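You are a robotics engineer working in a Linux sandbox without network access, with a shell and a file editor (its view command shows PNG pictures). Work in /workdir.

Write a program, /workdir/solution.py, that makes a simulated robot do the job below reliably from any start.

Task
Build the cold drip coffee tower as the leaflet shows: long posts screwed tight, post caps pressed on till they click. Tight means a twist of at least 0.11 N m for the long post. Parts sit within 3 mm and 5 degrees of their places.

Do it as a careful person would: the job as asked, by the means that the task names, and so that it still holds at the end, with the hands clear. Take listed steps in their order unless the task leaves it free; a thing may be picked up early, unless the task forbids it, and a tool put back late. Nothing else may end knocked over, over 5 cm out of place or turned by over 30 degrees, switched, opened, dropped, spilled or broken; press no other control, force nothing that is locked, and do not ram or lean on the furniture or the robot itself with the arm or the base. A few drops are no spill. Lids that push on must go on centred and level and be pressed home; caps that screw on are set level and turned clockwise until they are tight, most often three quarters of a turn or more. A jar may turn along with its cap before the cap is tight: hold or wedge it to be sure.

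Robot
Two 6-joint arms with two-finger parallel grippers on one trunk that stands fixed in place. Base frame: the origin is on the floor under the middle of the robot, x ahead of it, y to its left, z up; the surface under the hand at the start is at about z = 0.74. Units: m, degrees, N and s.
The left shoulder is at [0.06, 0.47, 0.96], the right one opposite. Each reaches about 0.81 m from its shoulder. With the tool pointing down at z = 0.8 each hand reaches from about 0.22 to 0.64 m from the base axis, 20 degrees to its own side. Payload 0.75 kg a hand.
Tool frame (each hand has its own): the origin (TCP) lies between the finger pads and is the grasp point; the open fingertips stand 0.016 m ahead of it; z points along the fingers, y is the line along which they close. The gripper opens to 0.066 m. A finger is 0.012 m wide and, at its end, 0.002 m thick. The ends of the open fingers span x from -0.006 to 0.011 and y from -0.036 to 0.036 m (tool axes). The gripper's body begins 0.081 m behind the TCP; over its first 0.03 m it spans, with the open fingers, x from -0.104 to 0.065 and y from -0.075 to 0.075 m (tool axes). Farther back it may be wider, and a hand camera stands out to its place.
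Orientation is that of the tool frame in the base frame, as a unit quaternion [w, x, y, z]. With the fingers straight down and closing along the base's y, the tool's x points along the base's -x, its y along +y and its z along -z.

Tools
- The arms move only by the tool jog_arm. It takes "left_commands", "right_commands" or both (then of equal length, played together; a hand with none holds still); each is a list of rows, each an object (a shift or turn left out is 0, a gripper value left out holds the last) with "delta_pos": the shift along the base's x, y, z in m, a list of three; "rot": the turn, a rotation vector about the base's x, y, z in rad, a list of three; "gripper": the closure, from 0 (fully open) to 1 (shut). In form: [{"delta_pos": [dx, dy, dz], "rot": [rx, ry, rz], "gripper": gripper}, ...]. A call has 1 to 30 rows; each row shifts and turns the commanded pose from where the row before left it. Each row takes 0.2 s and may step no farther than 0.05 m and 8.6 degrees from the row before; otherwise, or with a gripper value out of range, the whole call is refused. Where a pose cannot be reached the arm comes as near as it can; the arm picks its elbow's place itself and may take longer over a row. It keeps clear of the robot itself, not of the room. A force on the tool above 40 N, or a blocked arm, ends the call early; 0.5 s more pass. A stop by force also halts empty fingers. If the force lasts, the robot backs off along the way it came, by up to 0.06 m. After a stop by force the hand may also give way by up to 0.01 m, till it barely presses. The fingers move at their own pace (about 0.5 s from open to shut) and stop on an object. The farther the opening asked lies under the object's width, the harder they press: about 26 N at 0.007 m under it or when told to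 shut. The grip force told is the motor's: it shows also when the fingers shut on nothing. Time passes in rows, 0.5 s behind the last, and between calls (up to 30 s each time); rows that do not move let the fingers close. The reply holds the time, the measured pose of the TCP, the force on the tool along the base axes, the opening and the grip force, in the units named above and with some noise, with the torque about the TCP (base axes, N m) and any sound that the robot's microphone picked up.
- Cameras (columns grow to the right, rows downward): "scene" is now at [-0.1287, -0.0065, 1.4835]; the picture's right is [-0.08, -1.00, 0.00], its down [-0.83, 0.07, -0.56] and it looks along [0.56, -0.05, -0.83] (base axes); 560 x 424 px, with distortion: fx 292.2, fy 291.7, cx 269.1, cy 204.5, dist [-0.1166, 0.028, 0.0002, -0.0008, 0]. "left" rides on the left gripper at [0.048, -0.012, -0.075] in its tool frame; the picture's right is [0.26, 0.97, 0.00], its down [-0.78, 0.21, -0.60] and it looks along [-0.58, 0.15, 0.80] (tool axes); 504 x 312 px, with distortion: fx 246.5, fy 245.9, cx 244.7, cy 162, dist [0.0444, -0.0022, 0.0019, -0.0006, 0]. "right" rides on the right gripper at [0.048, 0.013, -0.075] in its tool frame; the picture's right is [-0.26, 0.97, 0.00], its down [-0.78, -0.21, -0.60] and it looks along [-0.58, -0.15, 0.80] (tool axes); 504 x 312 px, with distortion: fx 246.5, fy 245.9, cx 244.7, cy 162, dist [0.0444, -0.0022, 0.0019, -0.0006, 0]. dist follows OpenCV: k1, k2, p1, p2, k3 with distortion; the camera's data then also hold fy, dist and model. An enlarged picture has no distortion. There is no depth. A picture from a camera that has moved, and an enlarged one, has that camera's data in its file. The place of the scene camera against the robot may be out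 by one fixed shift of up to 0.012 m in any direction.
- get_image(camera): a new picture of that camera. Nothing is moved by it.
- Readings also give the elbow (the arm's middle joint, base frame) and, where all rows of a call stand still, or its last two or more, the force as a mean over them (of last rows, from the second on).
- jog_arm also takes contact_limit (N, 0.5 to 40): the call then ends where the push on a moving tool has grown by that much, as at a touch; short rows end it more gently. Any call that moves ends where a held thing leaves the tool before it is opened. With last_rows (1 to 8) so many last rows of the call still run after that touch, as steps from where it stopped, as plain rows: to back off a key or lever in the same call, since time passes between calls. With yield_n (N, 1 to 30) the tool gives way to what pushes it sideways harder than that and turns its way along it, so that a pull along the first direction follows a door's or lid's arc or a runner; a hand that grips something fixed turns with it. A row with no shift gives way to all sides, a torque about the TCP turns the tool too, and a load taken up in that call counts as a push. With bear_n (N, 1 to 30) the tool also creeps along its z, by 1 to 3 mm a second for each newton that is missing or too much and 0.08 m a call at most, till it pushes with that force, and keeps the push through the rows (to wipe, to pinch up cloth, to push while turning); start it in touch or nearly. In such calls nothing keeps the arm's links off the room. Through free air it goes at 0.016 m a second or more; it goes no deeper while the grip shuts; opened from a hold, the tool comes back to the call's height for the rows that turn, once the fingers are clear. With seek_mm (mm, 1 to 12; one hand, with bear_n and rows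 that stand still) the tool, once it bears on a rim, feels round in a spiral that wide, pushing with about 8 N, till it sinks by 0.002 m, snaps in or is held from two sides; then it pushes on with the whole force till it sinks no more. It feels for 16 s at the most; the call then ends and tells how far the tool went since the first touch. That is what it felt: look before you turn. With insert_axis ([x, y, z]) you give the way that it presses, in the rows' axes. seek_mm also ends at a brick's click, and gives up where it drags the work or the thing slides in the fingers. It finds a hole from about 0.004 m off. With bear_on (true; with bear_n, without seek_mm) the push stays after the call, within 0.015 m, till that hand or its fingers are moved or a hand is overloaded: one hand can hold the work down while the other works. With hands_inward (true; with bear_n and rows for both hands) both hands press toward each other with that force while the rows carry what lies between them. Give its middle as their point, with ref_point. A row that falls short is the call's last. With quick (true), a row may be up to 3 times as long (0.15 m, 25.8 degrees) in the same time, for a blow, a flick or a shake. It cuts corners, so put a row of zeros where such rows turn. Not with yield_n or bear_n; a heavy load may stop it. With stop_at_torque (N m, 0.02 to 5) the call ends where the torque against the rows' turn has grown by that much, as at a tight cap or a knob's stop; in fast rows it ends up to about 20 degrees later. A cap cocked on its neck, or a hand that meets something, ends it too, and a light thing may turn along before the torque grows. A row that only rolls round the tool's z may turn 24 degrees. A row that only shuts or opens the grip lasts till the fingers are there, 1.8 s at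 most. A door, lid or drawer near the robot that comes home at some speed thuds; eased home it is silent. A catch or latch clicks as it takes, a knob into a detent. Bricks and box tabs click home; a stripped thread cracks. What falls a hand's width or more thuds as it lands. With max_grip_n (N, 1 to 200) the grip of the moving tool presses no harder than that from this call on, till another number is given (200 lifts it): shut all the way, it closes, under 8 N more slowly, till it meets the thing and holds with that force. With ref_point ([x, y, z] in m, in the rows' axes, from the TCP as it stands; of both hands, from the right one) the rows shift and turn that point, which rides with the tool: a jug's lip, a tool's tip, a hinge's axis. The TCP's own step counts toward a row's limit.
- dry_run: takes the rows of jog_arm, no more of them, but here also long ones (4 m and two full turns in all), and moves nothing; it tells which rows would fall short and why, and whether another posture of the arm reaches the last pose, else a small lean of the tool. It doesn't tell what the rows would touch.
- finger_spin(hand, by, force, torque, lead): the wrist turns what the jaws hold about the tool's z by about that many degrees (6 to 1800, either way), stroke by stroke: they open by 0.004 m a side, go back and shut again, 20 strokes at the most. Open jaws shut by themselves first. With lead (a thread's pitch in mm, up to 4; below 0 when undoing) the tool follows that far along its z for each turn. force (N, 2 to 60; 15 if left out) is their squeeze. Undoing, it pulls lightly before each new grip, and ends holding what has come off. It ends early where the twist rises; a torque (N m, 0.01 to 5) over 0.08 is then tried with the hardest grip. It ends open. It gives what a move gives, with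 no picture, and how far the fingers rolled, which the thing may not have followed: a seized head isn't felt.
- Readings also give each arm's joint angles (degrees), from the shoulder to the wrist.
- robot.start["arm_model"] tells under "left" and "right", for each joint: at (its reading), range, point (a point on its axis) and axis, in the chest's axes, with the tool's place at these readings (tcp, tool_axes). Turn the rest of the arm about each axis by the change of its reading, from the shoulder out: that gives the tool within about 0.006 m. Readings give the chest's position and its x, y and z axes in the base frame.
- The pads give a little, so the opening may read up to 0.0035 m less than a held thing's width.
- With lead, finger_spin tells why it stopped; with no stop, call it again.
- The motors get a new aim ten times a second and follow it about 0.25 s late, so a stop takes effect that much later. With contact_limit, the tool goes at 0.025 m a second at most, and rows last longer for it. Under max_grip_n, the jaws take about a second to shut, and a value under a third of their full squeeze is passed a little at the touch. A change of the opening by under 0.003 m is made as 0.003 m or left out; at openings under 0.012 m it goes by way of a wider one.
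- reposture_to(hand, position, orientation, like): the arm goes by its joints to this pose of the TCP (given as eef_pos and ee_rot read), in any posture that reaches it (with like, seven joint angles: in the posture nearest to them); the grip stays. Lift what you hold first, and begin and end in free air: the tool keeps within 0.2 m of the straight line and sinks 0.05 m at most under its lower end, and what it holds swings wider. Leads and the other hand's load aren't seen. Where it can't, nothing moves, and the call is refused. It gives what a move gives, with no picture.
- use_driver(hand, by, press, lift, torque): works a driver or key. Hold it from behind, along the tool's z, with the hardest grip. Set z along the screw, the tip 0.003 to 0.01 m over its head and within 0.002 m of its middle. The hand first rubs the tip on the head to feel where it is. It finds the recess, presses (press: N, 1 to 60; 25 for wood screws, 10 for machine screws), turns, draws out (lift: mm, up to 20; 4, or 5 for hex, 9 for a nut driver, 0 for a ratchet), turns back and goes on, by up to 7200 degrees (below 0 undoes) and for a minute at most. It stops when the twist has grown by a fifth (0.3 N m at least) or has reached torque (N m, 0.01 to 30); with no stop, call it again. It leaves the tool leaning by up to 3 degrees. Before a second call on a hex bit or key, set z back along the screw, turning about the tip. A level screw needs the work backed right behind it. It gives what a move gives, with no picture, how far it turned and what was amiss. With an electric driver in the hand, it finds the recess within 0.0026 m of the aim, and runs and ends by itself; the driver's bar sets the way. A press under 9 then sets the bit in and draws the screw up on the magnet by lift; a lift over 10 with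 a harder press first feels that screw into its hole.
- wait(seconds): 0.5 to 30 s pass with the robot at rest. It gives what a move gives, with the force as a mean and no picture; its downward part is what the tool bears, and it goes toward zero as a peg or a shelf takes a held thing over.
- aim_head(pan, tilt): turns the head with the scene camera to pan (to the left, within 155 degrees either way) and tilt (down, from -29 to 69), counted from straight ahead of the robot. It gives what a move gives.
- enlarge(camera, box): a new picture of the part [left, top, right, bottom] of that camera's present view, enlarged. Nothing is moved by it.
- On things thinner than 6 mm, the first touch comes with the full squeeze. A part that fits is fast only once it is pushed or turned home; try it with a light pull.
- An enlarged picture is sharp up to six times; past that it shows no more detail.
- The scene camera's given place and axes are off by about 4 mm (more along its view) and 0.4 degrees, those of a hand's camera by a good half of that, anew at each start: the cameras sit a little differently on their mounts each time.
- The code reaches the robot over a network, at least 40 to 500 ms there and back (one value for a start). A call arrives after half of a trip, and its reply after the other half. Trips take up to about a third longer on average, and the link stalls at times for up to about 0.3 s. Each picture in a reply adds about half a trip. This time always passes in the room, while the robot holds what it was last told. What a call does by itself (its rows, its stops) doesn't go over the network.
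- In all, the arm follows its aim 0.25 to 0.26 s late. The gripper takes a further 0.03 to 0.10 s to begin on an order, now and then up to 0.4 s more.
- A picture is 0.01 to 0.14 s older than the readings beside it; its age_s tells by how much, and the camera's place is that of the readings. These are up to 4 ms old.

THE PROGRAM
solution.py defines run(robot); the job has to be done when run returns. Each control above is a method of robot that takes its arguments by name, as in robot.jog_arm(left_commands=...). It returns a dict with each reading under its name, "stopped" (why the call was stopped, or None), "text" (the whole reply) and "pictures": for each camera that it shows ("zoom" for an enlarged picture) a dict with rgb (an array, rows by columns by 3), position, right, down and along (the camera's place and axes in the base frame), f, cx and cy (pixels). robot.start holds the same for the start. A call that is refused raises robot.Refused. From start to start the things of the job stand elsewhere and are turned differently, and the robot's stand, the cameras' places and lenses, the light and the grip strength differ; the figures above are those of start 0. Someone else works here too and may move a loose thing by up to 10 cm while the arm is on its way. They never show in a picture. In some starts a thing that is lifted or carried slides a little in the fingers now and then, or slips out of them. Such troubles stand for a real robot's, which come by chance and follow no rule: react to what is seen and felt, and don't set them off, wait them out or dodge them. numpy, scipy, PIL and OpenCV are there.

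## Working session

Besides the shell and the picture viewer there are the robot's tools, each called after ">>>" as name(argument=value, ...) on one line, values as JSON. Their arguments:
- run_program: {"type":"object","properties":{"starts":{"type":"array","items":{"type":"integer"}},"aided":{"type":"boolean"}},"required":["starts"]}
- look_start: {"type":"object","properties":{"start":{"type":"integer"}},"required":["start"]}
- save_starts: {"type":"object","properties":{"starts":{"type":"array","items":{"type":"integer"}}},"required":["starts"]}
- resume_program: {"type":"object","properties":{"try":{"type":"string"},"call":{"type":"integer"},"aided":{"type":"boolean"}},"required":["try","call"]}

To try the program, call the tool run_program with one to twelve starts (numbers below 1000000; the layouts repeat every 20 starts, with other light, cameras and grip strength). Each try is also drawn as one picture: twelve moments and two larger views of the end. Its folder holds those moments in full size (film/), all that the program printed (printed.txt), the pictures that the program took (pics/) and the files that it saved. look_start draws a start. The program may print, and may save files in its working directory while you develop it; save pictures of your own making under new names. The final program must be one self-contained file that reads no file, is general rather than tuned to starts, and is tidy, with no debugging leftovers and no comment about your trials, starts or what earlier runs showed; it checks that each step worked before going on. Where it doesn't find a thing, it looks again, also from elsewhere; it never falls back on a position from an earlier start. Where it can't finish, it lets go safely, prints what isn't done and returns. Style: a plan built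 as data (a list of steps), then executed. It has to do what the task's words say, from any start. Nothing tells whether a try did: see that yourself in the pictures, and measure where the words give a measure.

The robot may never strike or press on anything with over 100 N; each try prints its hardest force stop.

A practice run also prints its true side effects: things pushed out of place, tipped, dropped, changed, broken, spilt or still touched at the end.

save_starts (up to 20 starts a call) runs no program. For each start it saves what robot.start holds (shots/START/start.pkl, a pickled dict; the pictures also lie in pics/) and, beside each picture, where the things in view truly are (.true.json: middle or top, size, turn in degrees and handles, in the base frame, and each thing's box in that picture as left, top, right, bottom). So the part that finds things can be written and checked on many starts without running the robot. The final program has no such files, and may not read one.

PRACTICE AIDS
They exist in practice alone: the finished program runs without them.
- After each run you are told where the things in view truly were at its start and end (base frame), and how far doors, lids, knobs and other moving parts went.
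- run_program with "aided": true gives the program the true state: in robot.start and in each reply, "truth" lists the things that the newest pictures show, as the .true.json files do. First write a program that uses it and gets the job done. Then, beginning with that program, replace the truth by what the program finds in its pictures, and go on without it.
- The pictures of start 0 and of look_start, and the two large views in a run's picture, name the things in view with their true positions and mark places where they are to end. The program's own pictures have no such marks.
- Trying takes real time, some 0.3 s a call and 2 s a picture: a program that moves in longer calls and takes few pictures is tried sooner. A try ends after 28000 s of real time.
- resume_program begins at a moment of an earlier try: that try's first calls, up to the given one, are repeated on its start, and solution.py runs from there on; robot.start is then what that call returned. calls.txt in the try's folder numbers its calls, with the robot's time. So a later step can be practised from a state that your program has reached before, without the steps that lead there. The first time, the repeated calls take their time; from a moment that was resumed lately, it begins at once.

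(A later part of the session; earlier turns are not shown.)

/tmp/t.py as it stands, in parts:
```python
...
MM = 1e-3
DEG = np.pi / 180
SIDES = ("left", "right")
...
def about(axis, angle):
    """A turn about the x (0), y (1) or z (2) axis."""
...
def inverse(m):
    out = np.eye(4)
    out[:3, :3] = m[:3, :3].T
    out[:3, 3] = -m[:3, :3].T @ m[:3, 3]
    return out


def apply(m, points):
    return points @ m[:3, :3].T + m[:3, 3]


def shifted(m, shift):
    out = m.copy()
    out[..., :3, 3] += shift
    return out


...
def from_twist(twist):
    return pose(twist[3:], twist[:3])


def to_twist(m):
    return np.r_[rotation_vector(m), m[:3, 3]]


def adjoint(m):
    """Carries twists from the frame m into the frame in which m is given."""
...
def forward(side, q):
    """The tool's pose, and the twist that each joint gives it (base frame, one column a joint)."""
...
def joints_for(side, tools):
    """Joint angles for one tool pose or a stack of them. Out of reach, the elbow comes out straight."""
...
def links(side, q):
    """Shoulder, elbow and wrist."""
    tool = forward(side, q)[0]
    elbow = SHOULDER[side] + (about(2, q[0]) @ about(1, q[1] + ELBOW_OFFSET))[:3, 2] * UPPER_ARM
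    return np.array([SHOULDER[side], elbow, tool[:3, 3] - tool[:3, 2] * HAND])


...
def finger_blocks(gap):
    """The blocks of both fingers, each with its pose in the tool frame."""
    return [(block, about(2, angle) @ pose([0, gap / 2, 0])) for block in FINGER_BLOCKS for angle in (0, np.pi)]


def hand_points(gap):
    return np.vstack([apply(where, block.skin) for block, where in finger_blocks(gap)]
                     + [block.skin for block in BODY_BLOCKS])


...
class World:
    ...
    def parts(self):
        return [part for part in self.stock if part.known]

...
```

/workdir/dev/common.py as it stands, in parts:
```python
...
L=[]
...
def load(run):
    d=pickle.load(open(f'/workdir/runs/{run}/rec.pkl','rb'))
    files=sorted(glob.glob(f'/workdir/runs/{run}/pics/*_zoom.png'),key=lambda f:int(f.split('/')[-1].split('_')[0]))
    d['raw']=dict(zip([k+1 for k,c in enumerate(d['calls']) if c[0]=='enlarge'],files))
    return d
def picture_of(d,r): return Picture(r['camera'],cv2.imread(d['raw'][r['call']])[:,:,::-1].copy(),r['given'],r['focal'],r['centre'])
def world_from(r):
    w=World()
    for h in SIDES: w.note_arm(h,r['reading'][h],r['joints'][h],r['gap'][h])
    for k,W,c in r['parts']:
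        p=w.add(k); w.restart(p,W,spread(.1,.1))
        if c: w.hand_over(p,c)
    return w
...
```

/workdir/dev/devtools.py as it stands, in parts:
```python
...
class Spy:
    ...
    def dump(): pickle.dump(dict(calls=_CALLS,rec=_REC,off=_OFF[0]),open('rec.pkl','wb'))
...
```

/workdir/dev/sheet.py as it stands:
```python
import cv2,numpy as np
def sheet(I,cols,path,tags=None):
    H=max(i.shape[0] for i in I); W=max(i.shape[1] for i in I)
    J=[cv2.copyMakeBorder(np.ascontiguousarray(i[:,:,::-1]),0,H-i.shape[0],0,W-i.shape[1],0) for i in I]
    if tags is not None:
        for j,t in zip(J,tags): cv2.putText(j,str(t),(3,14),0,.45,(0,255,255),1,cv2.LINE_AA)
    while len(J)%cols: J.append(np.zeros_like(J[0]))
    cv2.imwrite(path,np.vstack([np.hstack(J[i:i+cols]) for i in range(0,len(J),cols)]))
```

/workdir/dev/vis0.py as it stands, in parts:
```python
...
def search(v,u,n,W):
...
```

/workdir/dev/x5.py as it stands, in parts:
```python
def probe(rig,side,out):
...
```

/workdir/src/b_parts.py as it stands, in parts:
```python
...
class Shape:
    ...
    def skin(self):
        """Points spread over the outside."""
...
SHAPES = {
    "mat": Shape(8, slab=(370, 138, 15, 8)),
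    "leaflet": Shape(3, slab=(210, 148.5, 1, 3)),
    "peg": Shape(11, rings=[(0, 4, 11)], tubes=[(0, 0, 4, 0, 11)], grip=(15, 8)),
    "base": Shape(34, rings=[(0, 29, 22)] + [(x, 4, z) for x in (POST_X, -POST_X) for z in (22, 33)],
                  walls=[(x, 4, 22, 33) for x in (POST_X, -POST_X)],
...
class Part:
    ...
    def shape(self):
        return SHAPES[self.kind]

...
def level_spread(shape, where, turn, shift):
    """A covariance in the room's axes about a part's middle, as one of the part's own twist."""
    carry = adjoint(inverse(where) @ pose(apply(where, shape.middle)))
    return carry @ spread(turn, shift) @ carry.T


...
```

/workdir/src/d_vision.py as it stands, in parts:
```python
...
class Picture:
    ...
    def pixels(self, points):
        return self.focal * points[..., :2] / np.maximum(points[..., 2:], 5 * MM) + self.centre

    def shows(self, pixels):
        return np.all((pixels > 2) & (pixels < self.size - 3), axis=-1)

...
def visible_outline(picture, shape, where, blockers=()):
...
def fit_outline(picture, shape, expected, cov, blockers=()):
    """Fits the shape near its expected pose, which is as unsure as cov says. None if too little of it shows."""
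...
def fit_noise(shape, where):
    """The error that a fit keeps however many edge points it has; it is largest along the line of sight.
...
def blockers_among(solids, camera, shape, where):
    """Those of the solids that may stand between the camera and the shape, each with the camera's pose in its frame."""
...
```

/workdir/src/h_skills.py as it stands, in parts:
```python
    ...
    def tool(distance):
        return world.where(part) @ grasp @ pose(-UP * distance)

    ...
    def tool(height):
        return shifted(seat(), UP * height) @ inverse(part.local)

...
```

```bash
cd /workdir; python3 - <<'E'
import pickle,numpy as np
o=pickle.load(open('runs/016_start0/probe.pkl','rb'))
print(o[0][2][:900]); print(o[7][2][:900])
E
grep " look " runs/016_start6/log.txt | sed -n 14,44p | cut -c1-200; grep -c MOVED runs/016_start*/log.txt
```

```text
left hand would fall short: row 24, 25, 26, 27, 28, 29, 30 (row 24: the arm would meet the robot's body; short by 0.008 m and 0.0 degrees; no clear posture reaches the last pose from here)
left hand would fall short: row 6, 7, 8, 9, 10, 11, 12, 13, 14, 15, 16, 17, 18, 19, 20, 21, 22, 23, 24, 25, 26, 27, 28, 29, 30 (row 6: the arm would meet the robot's body; short by 0.01 m and 0.0 degrees; no clear posture reaches the last pose from here)
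[43 108] look left 250 stemfi:0.90/76/0.9
[45 114] look left 250 !stemfi:0.61/28/0.2 cap:0.95/81/1.4
[48 124] look left 250 *base:0.88/155/0.5 stemfi:0.93/86/0.9 cap:0.85/81/1.5
[50 126] look left 250 *base:0.96/124/0.5
[52 133] look left 250 carafe:0.99/69/0.5 filter:0.86/33/1.1 stemfi:0.81/129/2.0
[54 136] look left 250 *base:0.90/166/0.6 longpo:0.98/58/0.8
[56 142] look left 250 stemfi:1.00/14/0.2
[58 147] look left 250 longpo:0.93/29/0.4 filter:0.95/91/1.0
[60 150] look left 250 longpo:1.00/28/0.5 longpo:0.97/37/0.7 filter:1.00/47/0.6
[62 154] look left 250 *base:0.95/163/0.7 longpo:1.00/25/0.8 stemfi:1.00/53/1.6
[64 156] look left 250 *base:0.88/117/0.6
[66 162] look left 250 stemfi:0.90/52/0.9
[68 166] look left 250 *base:0.96/182/1.0 stemfi:0.72/167/2.9
[70 169] look left 250 *base:0.97/146/1.2
[72 173] look left 250 longpo:0.89/58/0.9
[74 178] look left 250 carafe:0.94/67/0.8 stemfi:0.83/153/1.9
[76 181] look left 250 *base:0.87/215/0.7 longpo:1.00/27/0.8 stemfi:0.93/151/0.8
[79 189] look left 250 carafe:0.98/72/1.3 filter:0.91/100/1.3
[82 198] look left 250 !stemfi:0.59/43/1.0 cap:0.94/81/0.8
[84 202] look left 250 *base:0.94/151/1.0
[86 204] look left 250 longpo:0.98/81/0.7 stemfi:0.96/92/1.0
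[88 206] look left 250 *base:0.97/212/0.5 stemfi:0.93/99/1.1
[90 209] look left 250 *base:0.83/225/1.0
[92 212] look left 250 *base:0.88/219/1.0 stemfi:0.92/77/0.7 cap:1.00/25/1.7
[94 216] look left 250 *base:0.94/181/0.3
[96 222] look left 250 *base:0.96/114/0.2 stemfi:0.75/85/1.6
[98 227] look left 250 cap:0.95/61/1.9
[100 229] look left 250 stemfi:0.94/83/0.5
[102 233] look left 250 *base:0.96/183/0.3
[104 236] look left 250 *base:0.94/168/0.6 cap:0.96/51/1.9
[106 238] look left 250 stemfi:0.86/84/0.8
runs/016_start0/log.txt:1
runs/016_start1/log.txt:16
runs/016_start6/log.txt:11
```

```bash
cd /workdir; cat > dev/body.py <<'E'
from common import *
import re
o=pickle.load(open('/workdir/runs/016_start0/probe.pkl','rb'))
for side,start,text in o[:40]:
    m=re.search(r'\(row (\d+): ([^;]*); short by ([\d.]+) m and ([\d.]+)',text)
    if not m: print(side,start[:3,3],text[:80]); continue
    k=int(m[1]); tool=shifted(start,[-.01*(k-2)+float(m[3]),0,0]); q=joints_for(side,tool)
    P=apply(tool,hand_points(.066)); low=P[P[:,2]<.99]
    print(side,start[1:3,3],'z',np.round(tool[:3,2],1),'x',np.round(tool[:2,0],0),'tcp x %.3f'%tool[0,3],'wrist',np.round(links(side,q)[2]*1000),'rearmost',np.round(low[low[:,0].argmin()]*1000),m[2][:32],m[4])
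E
python3 dev/body.py
```

```text
left [0.   0.78] z [ 0.  0. -1.] x [-1.  0.] tcp x 0.208 wrist [208.   0. 980.] rearmost [142. -26. 852.] the arm would meet the robot's b 0.0
left [0.   0.78] z [ 0.  0. -1.] x [-0.  1.] tcp x 0.238 wrist [238.  -0. 980.] rearmost [163. -24. 858.] the arm would meet the robot's b 0.0
left [0.   0.78] z [ 0.  0. -1.] x [1. 0.] tcp x 0.224 wrist [224.  -0. 980.] rearmost [116. -12. 868.] the arm would meet the robot's b 0.0
left [0.   0.86] z [ 0.  0. -1.] x [-1.  0.] tcp x 0.455 wrist [ 445.   12. 1057.] rearmost [389. -26. 932.] the arm is stretched 0.0
left [0.   0.95] z [ 0.  0. -1.] x [-1.  0.] tcp x 0.505 wrist [ 460.   48. 1130.] rearmost [488.  34. 982.] the arm is stretched 0.0
left [0.   0.78] z [-0.5  0.  -0.9] x [-1.  0.] tcp x 0.502 wrist [518.  73. 954.] rearmost [481. -26. 875.] the arm is stretched 4.0
left [0.  0.8] z [ 0.6  0.  -0.8] x [-1.  0.] tcp x 0.281 wrist [153.   0. 953.] rearmost [113. -32. 953.] the arm would meet the robot's b 0.0
left [0.  0.8] z [ 1.   0.  -0.3] x [-0.  0.] tcp x 0.390 wrist [197.   0. 852.] rearmost [165. -32. 829.] the arm would meet the robot's b 0.0
left [0.   0.85] z [ 1.   0.  -0.3] x [-0.  0.] tcp x 0.281 wrist [ 88.   0. 902.] rearmost [ 56. -32. 879.] the arm would meet the robot's b 0.0
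left [0.42 0.   0.9 ] every row is in reach
left [0.15 0.78] z [ 0.  0. -1.] x [-1.  0.] tcp x 0.208 wrist [208. 150. 980.] rearmost [142. 124. 852.] the arm would meet the robot's b 0.0
left [0.15 0.78] z [ 0.  0. -1.] x [-0.  1.] tcp x 0.238 wrist [238. 150. 980.] rearmost [163. 126. 858.] the arm would meet the robot's b 0.0
left [0.15 0.78] z [ 0.  0. -1.] x [1. 0.] tcp x 0.224 wrist [224. 150. 980.] rearmost [116. 138. 868.] the arm would meet the robot's b 0.0
left [0.42 0.15 0.86] every row is in reach
left [0.42 0.15 0.95] every row is in reach
left [0.15 0.78] z [-0.5  0.  -0.9] x [-1.  0.] tcp x 0.195 wrist [295. 150. 953.] rearmost [174. 124. 875.] the arm would meet the robot's b 0.0
left [0.15 0.8 ] z [ 0.6  0.  -0.8] x [-1.  0.] tcp x 0.282 wrist [154. 150. 953.] rearmost [114. 118. 953.] the arm would meet the robot's b 0.0
left [0.15 0.8 ] z [ 1.   0.  -0.3] x [-0.  0.] tcp x 0.386 wrist [193. 150. 852.] rearmost [161. 118. 829.] the arm would meet the robot's b 0.0
left [0.15 0.85] z [ 1.   0.  -0.3] x [-0.  0.] tcp x 0.282 wrist [ 89. 150. 902.] rearmost [ 57. 118. 879.] the arm would meet the robot's b 0.0
left [0.42 0.15 0.9 ] every row is in reach
left [0.3  0.78] z [ 0.  0. -1.] x [-1.  0.] tcp x 0.207 wrist [207. 300. 980.] rearmost [141. 274. 852.] the arm would meet the robot's b 0.0
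left [0.3  0.78] z [ 0.  0. -1.] x [-0.  1.] tcp x 0.238 wrist [238. 300. 980.] rearmost [163. 276. 858.] the arm would meet the robot's b 0.0
left [0.3  0.78] z [ 0.  0. -1.] x [1. 0.] tcp x 0.224 wrist [224. 300. 980.] rearmost [116. 288. 868.] the arm would meet the robot's b 0.0
left [0.42 0.3  0.86] every row is in reach
left [0.42 0.3  0.95] every row is in reach
left [0.3  0.78] z [-0.5  0.  -0.9] x [-1.  0.] tcp x 0.195 wrist [295. 300. 953.] rearmost [174. 274. 875.] the arm would meet the robot's b 0.0
left [0.3 0.8] z [ 0.6  0.  -0.8] x [-1.  0.] tcp x 0.281 wrist [153. 300. 953.] rearmost [113. 268. 953.] the arm would meet the robot's b 0.0
left [0.3 0.8] z [ 1.   0.  -0.3] x [-0.  0.] tcp x 0.452 wrist [259. 300. 852.] rearmost [227. 268. 829.] joint 6 at its end (1 is at the  0.0
left [0.3  0.85] z [ 1.   0.  -0.3] x [-0.  0.] tcp x 0.370 wrist [177. 300. 902.] rearmost [145. 268. 879.] joint 6 at its end (1 is at the  0.0
left [0.42 0.3  0.9 ] every row is in reach
left [0.47 0.78] z [ 0.  0. -1.] x [-1.  0.] tcp x 0.233 wrist [233. 470. 980.] rearmost [167. 444. 852.] the arm would meet the robot's b 0.0
left [0.47 0.78] z [ 0.  0. -1.] x [-0.  1.] tcp x 0.246 wrist [246. 470. 980.] rearmost [171. 446. 858.] the arm would meet the robot's b 0.0
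left [0.47 0.78] z [ 0.  0. -1.] x [1. 0.] tcp x 0.269 wrist [269. 470. 980.] rearmost [161. 458. 868.] the arm would meet the robot's b 0.0
left [0.47 0.86] z [ 0.  0. -1.] x [-1.  0.] tcp x 0.184 wrist [ 184.  470. 1060.] rearmost [118. 444. 932.] the arm would meet the robot's b 0.0
left [0.42 0.47 0.95] every row is in reach
left [0.47 0.78] z [-0.5  0.  -0.9] x [-1.  0.] tcp x 0.195 wrist [295. 470. 953.] rearmost [174. 444. 875.] the arm would meet the robot's b 0.0
left [0.47 0.8 ] z [ 0.6  0.  -0.8] x [-1.  0.] tcp x 0.282 wrist [154. 470. 953.] rearmost [114. 438. 953.] the arm would meet the robot's b 0.0
left [0.47 0.8 ] z [ 1.   0.  -0.3] x [-0.  0.] tcp x 0.385 wrist [192. 470. 852.] rearmost [160. 438. 829.] the arm would meet the robot's b 0.0
left [0.47 0.85] z [ 1.   0.  -0.3] x [-0.  0.] tcp x 0.372 wrist [179. 470. 902.] rearmost [147. 438. 879.] the arm would meet the robot's b 0.0
left [0.47 0.9 ] z [ 1.   0.  -0.3] x [-0.  0.] tcp x 0.332 wrist [139. 470. 952.] rearmost [107. 438. 929.] joint 3 at its end (1 is at the  0.0
```

```bash
cd /workdir; cat > dev/cal4.py <<'E'
from common import *
out={}
for st in (0,1,6):
    d=load(f'016_start{st}'); final=d['rec'][-1]['parts']; obs=[]
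    for r in d['rec']:
        if r['camera']=='scene': continue
        w=world_from(r); pic=picture_of(d,r); cam=r['cam']; h=r['camera']
        hand=cam@inverse(inverse(r['reading'][h])@r['given'])
        solids=[(b,hand@m) for b,m in finger_blocks(r['gap'][h])]
        P=[(k,W) for k,W,c in r['parts'] if SHAPES[k].tint]
        fits=[]
        for i,(k,W) in enumerate(P):
            s=SHAPES[k]; e=inverse(cam)@W; m=apply(e,s.middle)
            if m[2]<.03 or m[2]>.4 or k in('stem filter',) or not pic.shows(pic.pixels(m)/1.0) and k!='base': continue
            bl=blockers_among(solids+[(SHAPES[k2],W2) for j,(k2,W2) in enumerate(P) if j!=i],cam,s,W)
            f=fit_outline(pic,s,e,level_spread(s,W,1.2,2.0),bl)
            if f and f.good and f.count>=50: fits.append((i,f.where,f.information,f.pull,e,fit_noise(s,e),f.support,f.count))
        reply=[c[2] for c in d['calls'][:r['call']] if c[0]=='jog_arm'][-1]
        obs.append(dict(h=h,q=r['joints'][h],reading=r['reading'][h],given=r['given'],ways=r['ways'][h],fits=fits,focal=r['focal'],F=reply[h+'_wrist_force'],T=reply[h+'_torque'],call=r['call']))
    truth=[t for c in d['calls'] if c[2].get('truth') for t in c[2]['truth']][:40]
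    out[st]=dict(obs=obs,parts=[(k,W) for k,W,c in final if SHAPES[k].tint],truth=truth)
    print(st,len(obs),sum(len(o['fits']) for o in obs))
pickle.dump(out,open('dev/cal4.pkl','wb'))
E
timeout 550 python3 dev/cal4.py
```

```text
0 172 666
1 172 585
6 172 624
```

```bash
cd /workdir; cat > dev/cal5.py <<'E'
from common import *
D=pickle.load(open('/workdir/dev/cal4.pkl','rb'))
def lever(side,q,off):
    tool,tw=forward(side,q); p=apply(tool,np.array(off)); return tw[5]+tw[0]*p[1]-tw[1]*p[0]
def gravity(side,q,cx=-.012,cz=-.11):
    S,E,W=links(side,q); tool,tw=forward(side,q); L=lambda p:tw[5]+tw[0]*p[1]-tw[1]*p[0]
    return -9.81*(.8*L((S+E)/2)*[1,1,0,0,0,0]+.6*L((E+W)/2)*[1,1,1,0,0,0]+.9*L(apply(tool,np.array([cx,0,cz]))))
def terms(o,model):
    h,q=o['h'],o['q']; tool,tw=forward(h,q); cols=[tw]; sig=[[3]*6]; names=['off']
    def add(n,v,s): cols.append(tw*v); sig.append([s]*6); names.append(n)
    lz=lever(h,q,[0,0,-.11])
    if 'z' in model: add('sagz',lz*[0,1,1,1,1,0]*[1,1,1,10,10,1],5)
    if 'x' in model: add('sagx',(lever(h,q,[.1,0,-.11])-lz)*10*[0,0,0,1,1,1],2)
    if 'G' in model: add('sagG',gravity(h,q),3)
    if 'w' in model: add('ways',o['ways'],1)
    if 's' in model: add('sign',np.tanh(gravity(h,q)/.05),1)
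    if 'g' in model: add('gain',q,1)
    if 'h' in model: add('sin',np.sin(q),2); add('cos',np.cos(q),2)
    if 'l' in model:
        S,E,W=links(h,q); c=np.zeros((6,6)); c[3:,0]=(E-S)/.306; c[3:,1]=(W-E)/.3; c[3:,3:]=np.eye(3); cols.append(c*MM/DEG); sig.append([3]*6); names.append('len')
    return np.hstack(cols)*DEG,np.concatenate(sig),names
def solve(st,model,verbose=False):
    d=D[st]; obs=d['obs']; parts=[W.copy() for k,W in d['parts']]; n=terms(obs[0],model)[0].shape[1]; na=n+6; N=2*na+6*len(parts)
    x=np.zeros(N); sig=np.r_[np.tile(np.r_[terms(obs[0],model)[1],[1]*3,[3]*3],2),np.tile([.3]*3+[1.]*3,len(parts))]
    for o in obs: o['J']=terms(o,model)[0]; o['tw']=forward(o['h'],o['q'])[1]
    for it in range(5):
        A=[];b=[];idx=[]
        for oi,o in enumerate(obs):
            s=0 if o['h']=='left' else na; y=x[s:s+na]; t=o['J']@y[:n]
            dq=np.linalg.solve(o['tw'],t); true,tw=forward(o['h'],o['q']+dq)
            cam=true@inverse(forward(o['h'],o['q'])[0])@o['given']@from_twist(y[n:]*U)
            for i,wh,I,p,e,Nz,sup,cnt in o['fits']:
                W=parts[i]@from_twist(x[2*na+6*i:][:6]*U); rel=inverse(cam)@W
                K=np.linalg.inv(np.eye(6)+I@Nz); Ie=K@I; Ie=(Ie+Ie.T)/2; ev,V=np.linalg.eigh(Ie*np.outer(U,U)); keep=ev>.02
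                Wt=(V[:,keep]*np.sqrt(ev[keep])).T/U
                r=Wt@(to_twist(inverse(wh)@rel)*1.0)
                if not SHAPES[d['parts'][i][0]].slab:
                    m=inverse(wh)@rel; m=about(2,-np.arctan2(m[1,0],m[0,0]))@np.eye(4) if 0 else m@about(2,-np.arctan2(m[1,0],m[0,0])); r=Wt@to_twist(m); Wp=W@inverse(inverse(m)@inverse(wh)@rel)
                else: Wp=W
                J=np.zeros((6,N)); Ai=adjoint(inverse(Wp))
                J[:,s:s+n]=-Ai@tw@np.linalg.solve(o['tw'],o['J']); J[:,s+n:s+na]=-Ai@adjoint(cam)*U; J[:,2*na+6*i:2*na+6*i+6]=Ai@adjoint(W)*U
                wgt=1/np.sqrt(1+(r@r/len(r))/4) if it else .1
                A.append(Wt@J*wgt); b.append(r*wgt); idx.append((oi,i,r))
        A=np.vstack(A+[np.diag(1/sig)]); bb=np.concatenate(b+[x/sig]); x=x-np.linalg.lstsq(A,bb,rcond=None)[0]
    chi=np.array([r@r/len(r) for _,_,r in idx]); base=np.array([d['parts'][i][0]=='base' for _,i,_ in idx])
    print(st,model.ljust(8),'cost %.0f'%(bb@bb),'dof',len(bb)-N,'chi mean %.2f median %.2f  base mean %.2f'%(chi.mean(),np.median(chi),chi[base].mean()))
    if verbose:
        names=terms(obs[0],model)[2]+['cam']; C=np.sqrt(np.diag(np.linalg.inv(A.T@A)))
        for k,nm in enumerate(names): print('    ',nm.ljust(5),x[6*k:6*k+6],x[na+6*k:na+6*k+6],'+-',C[6*k:6*k+6])
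    return x,idx
if __name__=='__main__':
    for st in (6,1,0):
        for model in sys.argv[1].split(','): solve(st,model.rstrip('!'),model.endswith('!'))
E
timeout 570 python3 dev/cal5.py z,zx,G,zw,zs,zg,zh,zl
```

```text
6 z        cost 3893 dof 3305 chi mean 2.27 median 1.33  base mean 1.78
6 zx       cost 3852 dof 3305 chi mean 2.19 median 1.37  base mean 1.75
6 G        cost 3853 dof 3305 chi mean 2.22 median 1.33  base mean 1.75
6 zw       cost 3858 dof 3305 chi mean 2.23 median 1.29  base mean 1.74
6 zs       cost 3849 dof 3305 chi mean 2.20 median 1.34  base mean 1.76
6 zg       cost 3695 dof 3305 chi mean 2.01 median 1.23  base mean 1.67
6 zh       cost 3555 dof 3305 chi mean 1.83 median 1.18  base mean 1.56
6 zl       cost 3296 dof 3305 chi mean 1.64 median 1.10  base mean 1.35
1 z        cost 3147 dof 3113 chi mean 2.66 median 0.97  base mean 2.19
1 zx       cost 3121 dof 3113 chi mean 2.63 median 0.96  base mean 2.19
1 G        cost 3154 dof 3113 chi mean 2.65 median 0.97  base mean 2.20
1 zw       cost 3117 dof 3113 chi mean 2.62 median 0.93  base mean 2.18
1 zs       cost 3129 dof 3113 chi mean 2.63 median 0.95  base mean 2.16
1 zg       cost 3004 dof 3113 chi mean 2.59 median 0.93  base mean 2.21
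1 zh       cost 2995 dof 3113 chi mean 2.54 median 0.90  base mean 2.17
1 zl       cost 3015 dof 3113 chi mean 3.00 median 0.90  base mean 2.26
0 z        cost 2946 dof 3514 chi mean 1.32 median 0.84  base mean 1.12
0 zx       cost 2919 dof 3514 chi mean 1.30 median 0.86  base mean 1.11
0 G        cost 2931 dof 3514 chi mean 1.32 median 0.85  base mean 1.12
0 zw       cost 2901 dof 3514 chi mean 1.29 median 0.84  base mean 1.11
0 zs       cost 2922 dof 3514 chi mean 1.30 median 0.84  base mean 1.12
0 zg       cost 2880 dof 3514 chi mean 1.26 median 0.85  base mean 1.16
0 zh       cost 2814 dof 3514 chi mean 1.22 median 0.82  base mean 1.14
0 zl       cost 2796 dof 3514 chi mean 1.21 median 0.83  base mean 1.11
```

```bash
cd /workdir; cat > dev/cal6.py <<'E'
from cal5 import *
for st in (6,1,0):
    x,idx=solve(st,'zl',True)
    d=D[st]; n=terms(d['obs'][0],'zl')[0].shape[1]; na=n+6; R={}
    for oi,i,r in idx:
        o=d['obs'][oi]; s=0 if o['h']=='left' else na; y=x[s:s+na]; dq=np.linalg.solve(o['tw'],o['J']@y[:n])
        cam=forward(o['h'],o['q']+dq)[0]@inverse(forward(o['h'],o['q'])[0])@o['given']@from_twist(y[n:]*U)
        k,W=d['parts'][i]; W=W@from_twist(x[2*na+6*i:][:6]*U); f=[f for f in o['fits'] if f[0]==i][0]
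        a=apply(inverse(cam)@W,SHAPES[k].middle); b=apply(f[1],SHAPES[k].middle)
        R.setdefault((k,o['h']),[]).append(np.r_[(b[:2]/b[2]-a[:2]/a[2])*250,(b[2]/a[2]-1)*100,r@r/len(r),a[:2]/a[2]*250])
    for k in sorted(R):
        v=np.array(R[k])
        if len(v)>8: print('  ',k,len(v),'px',np.median(v[:,:2],0),'sd',v[:,:2].std(0),'range%% %.2f sd %.2f chi %.1f'%(np.median(v[:,2]),v[:,2].std(),v[:,3].mean()))
    for h in SIDES:
        v=np.vstack([R[k] for k in R if k[1]==h]); A=np.c_[np.ones(len(v)),v[:,4:]/250]; print('   ',h,'px vs position',np.linalg.lstsq(A,v[:,:2],rcond=None)[0].T.ravel())
E
cd dev; timeout 570 python3 cal6.py
```

```text
6 zl       cost 3296 dof 3305 chi mean 1.64 median 1.10  base mean 1.35
     off   [ 0.18 -0.1  -0.46 -0.81 -0.14  1.48] [-1.38 -0.31  0.31  3.88  0.   -1.71] +- [0.06 0.07 0.07 0.01 0.02 0.61]
     sagz  [ 0.   -0.04 -0.13 -0.11 -0.04 -0.  ] [0.   0.14 1.3  0.37 0.1  0.  ] +- [5.   0.08 0.18 0.03 0.02 5.  ]
     len   [ 0.61  0.93 -0.   -0.69  2.24  4.74] [ 0.42 -0.95 -0.    1.46 -3.7  -0.02] +- [0.14 0.12 3.   0.7  0.42 0.36]
     cam   [-0.11 -0.82  1.26 -0.53  0.12 -3.99] [-0.08  1.19 -2.05 -3.21  0.45 -0.03] +- [0.01 0.37 0.49 0.55 0.11 0.13]
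   ('base', 'left') 83 px [-0.02  0.01] sd [0.2  0.22] range% -0.01 sd 0.15 chi 1.1
   ('base', 'right') 84 px [ 0.05 -0.08] sd [0.21 0.3 ] range% -0.12 sd 0.20 chi 1.6
   ('cap', 'left') 67 px [0.01 0.  ] sd [0.21 0.21] range% 1.07 sd 0.27 chi 1.1
   ('cap', 'right') 67 px [-0.04  0.  ] sd [0.26 0.28] range% 1.26 sd 0.50 chi 1.4
   ('carafe', 'left') 9 px [ 0.1  -0.09] sd [0.36 0.31] range% 0.32 sd 0.36 chi 2.7
   ('carafe', 'right') 16 px [-0.04  0.26] sd [0.52 0.28] range% 0.52 sd 0.37 chi 4.0
   ('filter cup', 'left') 11 px [0.32 0.03] sd [0.29 0.23] range% 0.15 sd 0.27 chi 1.6
   ('filter cup', 'right') 24 px [-0.1  -0.04] sd [0.27 0.25] range% -0.25 sd 0.24 chi 1.9
   ('lid', 'left') 35 px [-0.07 -0.02] sd [0.23 0.22] range% 0.20 sd 0.18 chi 1.4
   ('lid', 'right') 37 px [0.01 0.06] sd [0.26 0.28] range% -0.19 sd 0.34 chi 2.0
   ('long post', 'left') 25 px [-0.04  0.03] sd [0.2  0.21] range% 0.59 sd 0.27 chi 1.2
   ('long post', 'right') 34 px [-0.04  0.03] sd [0.2  0.25] range% 0.58 sd 0.33 chi 1.9
   ('shelf', 'left') 11 px [ 0.   -0.01] sd [0.2  0.14] range% 0.03 sd 0.09 chi 0.6
   ('shelf', 'right') 10 px [-0.07  0.03] sd [0.21 0.31] range% -0.02 sd 0.24 chi 1.0
   ('short post', 'left') 47 px [-0.05  0.01] sd [0.21 0.21] range% 0.60 sd 0.24 chi 1.5
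   ('short post', 'right') 40 px [0.02 0.04] sd [0.27 0.24] range% 1.05 sd 0.58 chi 2.1
   ('water cup', 'left') 14 px [-0.    0.01] sd [0.27 0.22] range% 0.79 sd 0.36 chi 2.8
   ('water cup', 'right') 10 px [-0.13  0.05] sd [0.37 0.35] range% 0.78 sd 0.62 chi 5.5
    left px vs position [-0.02 -0.   -0.09  0.01 -0.07  0.03]
    right px vs position [-0.02 -0.15 -0.12  0.02 -0.08  0.32]
1 zl       cost 3015 dof 3113 chi mean 3.00 median 0.90  base mean 2.26
     off   [ 0.59 -0.1  -0.12 -1.37 -0.46  3.72] [ 0.37  0.12 -0.46 -0.24 -0.43 -2.24] +- [0.04 0.06 0.05 0.   0.01 0.69]
     sagz  [-0.    0.17 -0.22  0.1   0.05 -0.  ] [ 0.    0.05 -0.78 -0.12  0.02 -0.  ] +- [5.   0.07 0.15 0.02 0.02 5.  ]
     len   [ 0.21 -0.09  0.   -2.04 -2.43 -1.5 ] [ 0.98  1.28 -0.    0.35 -4.99  0.58] +- [0.11 0.13 3.   0.47 0.41 0.33]
     cam   [-0.1   0.03  0.06 -1.99  0.29 -2.96] [-0.15 -0.52  0.93  2.4  -1.31  2.83] +- [0.01 0.41 0.55 0.61 0.09 0.12]
   ('base', 'left') 86 px [ 0.01 -0.04] sd [0.19 0.18] range% -0.13 sd 0.18 chi 1.1
   ('base', 'right') 85 px [ 0.02 -0.08] sd [0.26 0.81] range% -0.08 sd 0.74 chi 3.4
   ('cap', 'left') 59 px [-0.04 -0.01] sd [0.22 0.13] range% 1.33 sd 0.57 chi 1.1
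   ('cap', 'right') 53 px [-0.02  0.02] sd [0.29 0.28] range% 0.84 sd 0.36 chi 1.5
   ('carafe', 'left') 31 px [-0.05 -0.07] sd [0.5  0.34] range% 0.37 sd 0.39 chi 2.7
   ('carafe', 'right') 25 px [-0.09  0.13] sd [0.64 0.45] range% 0.60 sd 0.43 chi 7.2
   ('lid', 'left') 14 px [0.02 0.02] sd [0.34 0.16] range% -0.01 sd 0.14 chi 1.5
   ('lid', 'right') 12 px [-0.02  0.04] sd [0.31 0.21] range% -0.15 sd 0.19 chi 1.4
   ('long post', 'left') 33 px [-0.09  0.11] sd [0.23 0.15] range% 0.96 sd 0.27 chi 1.4
   ('long post', 'right') 37 px [0.04 0.02] sd [0.42 0.78] range% 0.14 sd 0.29 chi 7.4
   ('shelf', 'left') 11 px [0.16 0.06] sd [0.35 0.25] range% 0.10 sd 0.18 chi 1.1
   ('short post', 'left') 45 px [-0.02 -0.03] sd [0.26 0.28] range% 0.46 sd 0.40 chi 2.4
   ('short post', 'right') 38 px [-0.05  0.04] sd [0.37 0.38] range% 0.61 sd 0.30 chi 9.0
   ('water cup', 'left') 24 px [0.08 0.1 ] sd [0.31 0.23] range% 0.95 sd 0.44 chi 3.4
   ('water cup', 'right') 21 px [-0.06 -0.09] sd [0.36 0.21] range% 0.48 sd 0.33 chi 1.6
    left px vs position [ 0.02 -0.08 -0.03  0.03 -0.05  0.14]
    right px vs position [-0.07 -0.02 -0.21  0.02 -0.12  0.29]
0 zl       cost 2796 dof 3514 chi mean 1.21 median 0.83  base mean 1.11
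     off   [-0.36 -0.08  0.09  0.29 -1.9  -1.09] [-0.96 -0.39  0.42  2.13  0.44 -1.22] +- [0.03 0.06 0.05 0.   0.01 0.64]
     sagz  [ 0.   -0.18  0.53  0.07  0.02 -0.  ] [ 0.   -0.2   0.43  0.12  0.05 -0.  ] +- [5.   0.07 0.12 0.02 0.02 5.  ]
     len   [ 0.37  0.63 -0.   -3.26 -0.72 -0.29] [ 0.55  0.45  0.    1.83 -2.96 -1.04] +- [0.09 0.11 3.   0.31 0.26 0.31]
     cam   [ 0.31 -0.54  0.79  1.77  1.94  4.1 ] [ 0.04 -0.34 -0.02  0.03  0.62 -0.07] +- [0.01 0.38 0.51 0.51 0.08 0.1 ]
   ('base', 'left') 85 px [-0.02 -0.03] sd [0.19 0.2 ] range% -0.06 sd 0.14 chi 1.3
   ('base', 'right') 86 px [ 0.02 -0.05] sd [0.18 0.19] range% -0.14 sd 0.12 chi 1.0
   ('cap', 'left') 85 px [-0.    0.03] sd [0.23 0.21] range% 0.85 sd 0.32 chi 1.1
   ('cap', 'right') 89 px [-0.01 -0.02] sd [0.18 0.18] range% 1.06 sd 0.41 chi 0.9
   ('carafe', 'left') 9 px [-0.12 -0.11] sd [0.44 0.41] range% 0.39 sd 0.39 chi 3.2
   ('carafe', 'right') 16 px [-0.07  0.15] sd [0.36 0.61] range% 0.67 sd 0.23 chi 5.7
   ('filter cup', 'left') 13 px [-0.  0.] sd [0.15 0.19] range% 0.25 sd 0.24 chi 1.1
   ('filter cup', 'right') 22 px [-0.    0.07] sd [0.19 0.23] range% -0.08 sd 0.27 chi 1.3
   ('lid', 'left') 12 px [0.05 0.02] sd [0.18 0.09] range% 0.04 sd 0.19 chi 0.6
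   ('lid', 'right') 13 px [-0.04  0.04] sd [0.14 0.15] range% -0.13 sd 0.24 chi 0.6
   ('long post', 'left') 32 px [-0.03  0.01] sd [0.2  0.17] range% 0.65 sd 0.24 chi 1.2
   ('long post', 'right') 41 px [-0.02  0.06] sd [0.16 0.19] range% 0.45 sd 0.30 chi 1.2
   ('short post', 'left') 42 px [-0.03 -0.  ] sd [0.12 0.14] range% 0.34 sd 0.21 chi 0.7
   ('short post', 'right') 32 px [-0.    0.07] sd [0.19 0.14] range% 0.93 sd 0.36 chi 1.2
   ('water cup', 'left') 41 px [-0.06  0.06] sd [0.23 0.2 ] range% 0.57 sd 0.23 chi 1.4
   ('water cup', 'right') 33 px [0.08 0.04] sd [0.3  0.19] range% 0.34 sd 0.27 chi 1.3
    left px vs position [-0.01 -0.06 -0.02  0.02 -0.03  0.1 ]
    right px vs position [-0.01 -0.04 -0.11  0.03 -0.11  0.19]
```

```bash
cd /workdir; cat > dev/zoom.py <<'E'
from common import *
def crop(run,call,kind,pad=25,size=520):
    d=load(run); r=[r for r in d['rec'] if r['call']==call][0]; pic=picture_of(d,r)
    hs=[(k,W) for k,W,c in r['parts'] if c] or [(k,W) for k,W,c in r['parts'] if k==kind]
    k,W=hs[0]; px=pic.pixels(apply(inverse(r['cam'])@W,SHAPES[k].skin()[:24] if kind=='foot' else SHAPES[k].skin()))
    c=(px.min(0)+px.max(0))/2; half=np.ptp(px,axis=0).max()/2+pad; s=size/2/half
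    M=np.array([[s,0,size/2-s*c[0]],[0,s,size/2-s*c[1]]]); im=cv2.warpAffine(pic.rgb,M,(size,size),flags=cv2.INTER_CUBIC)
    for k,W,_ in r['parts']:
        if SHAPES[k].tint:
            for p in visible_outline(pic,SHAPES[k],inverse(r['cam'])@W).pixels: cv2.circle(im,tuple(np.round(M@np.r_[p,1]).astype(int).tolist()),1,(0,255,0),-1)
    return im
if __name__=='__main__':
    I=[crop(sys.argv[1],int(c),sys.argv[2]) for c in sys.argv[3:]]
    sheet(I,3,'/workdir/pics/a.png',sys.argv[3:])
E
cd dev; python3 zoom.py 015_start1 foot 59 62 82 58 61 81
```

```text
(no output)
```

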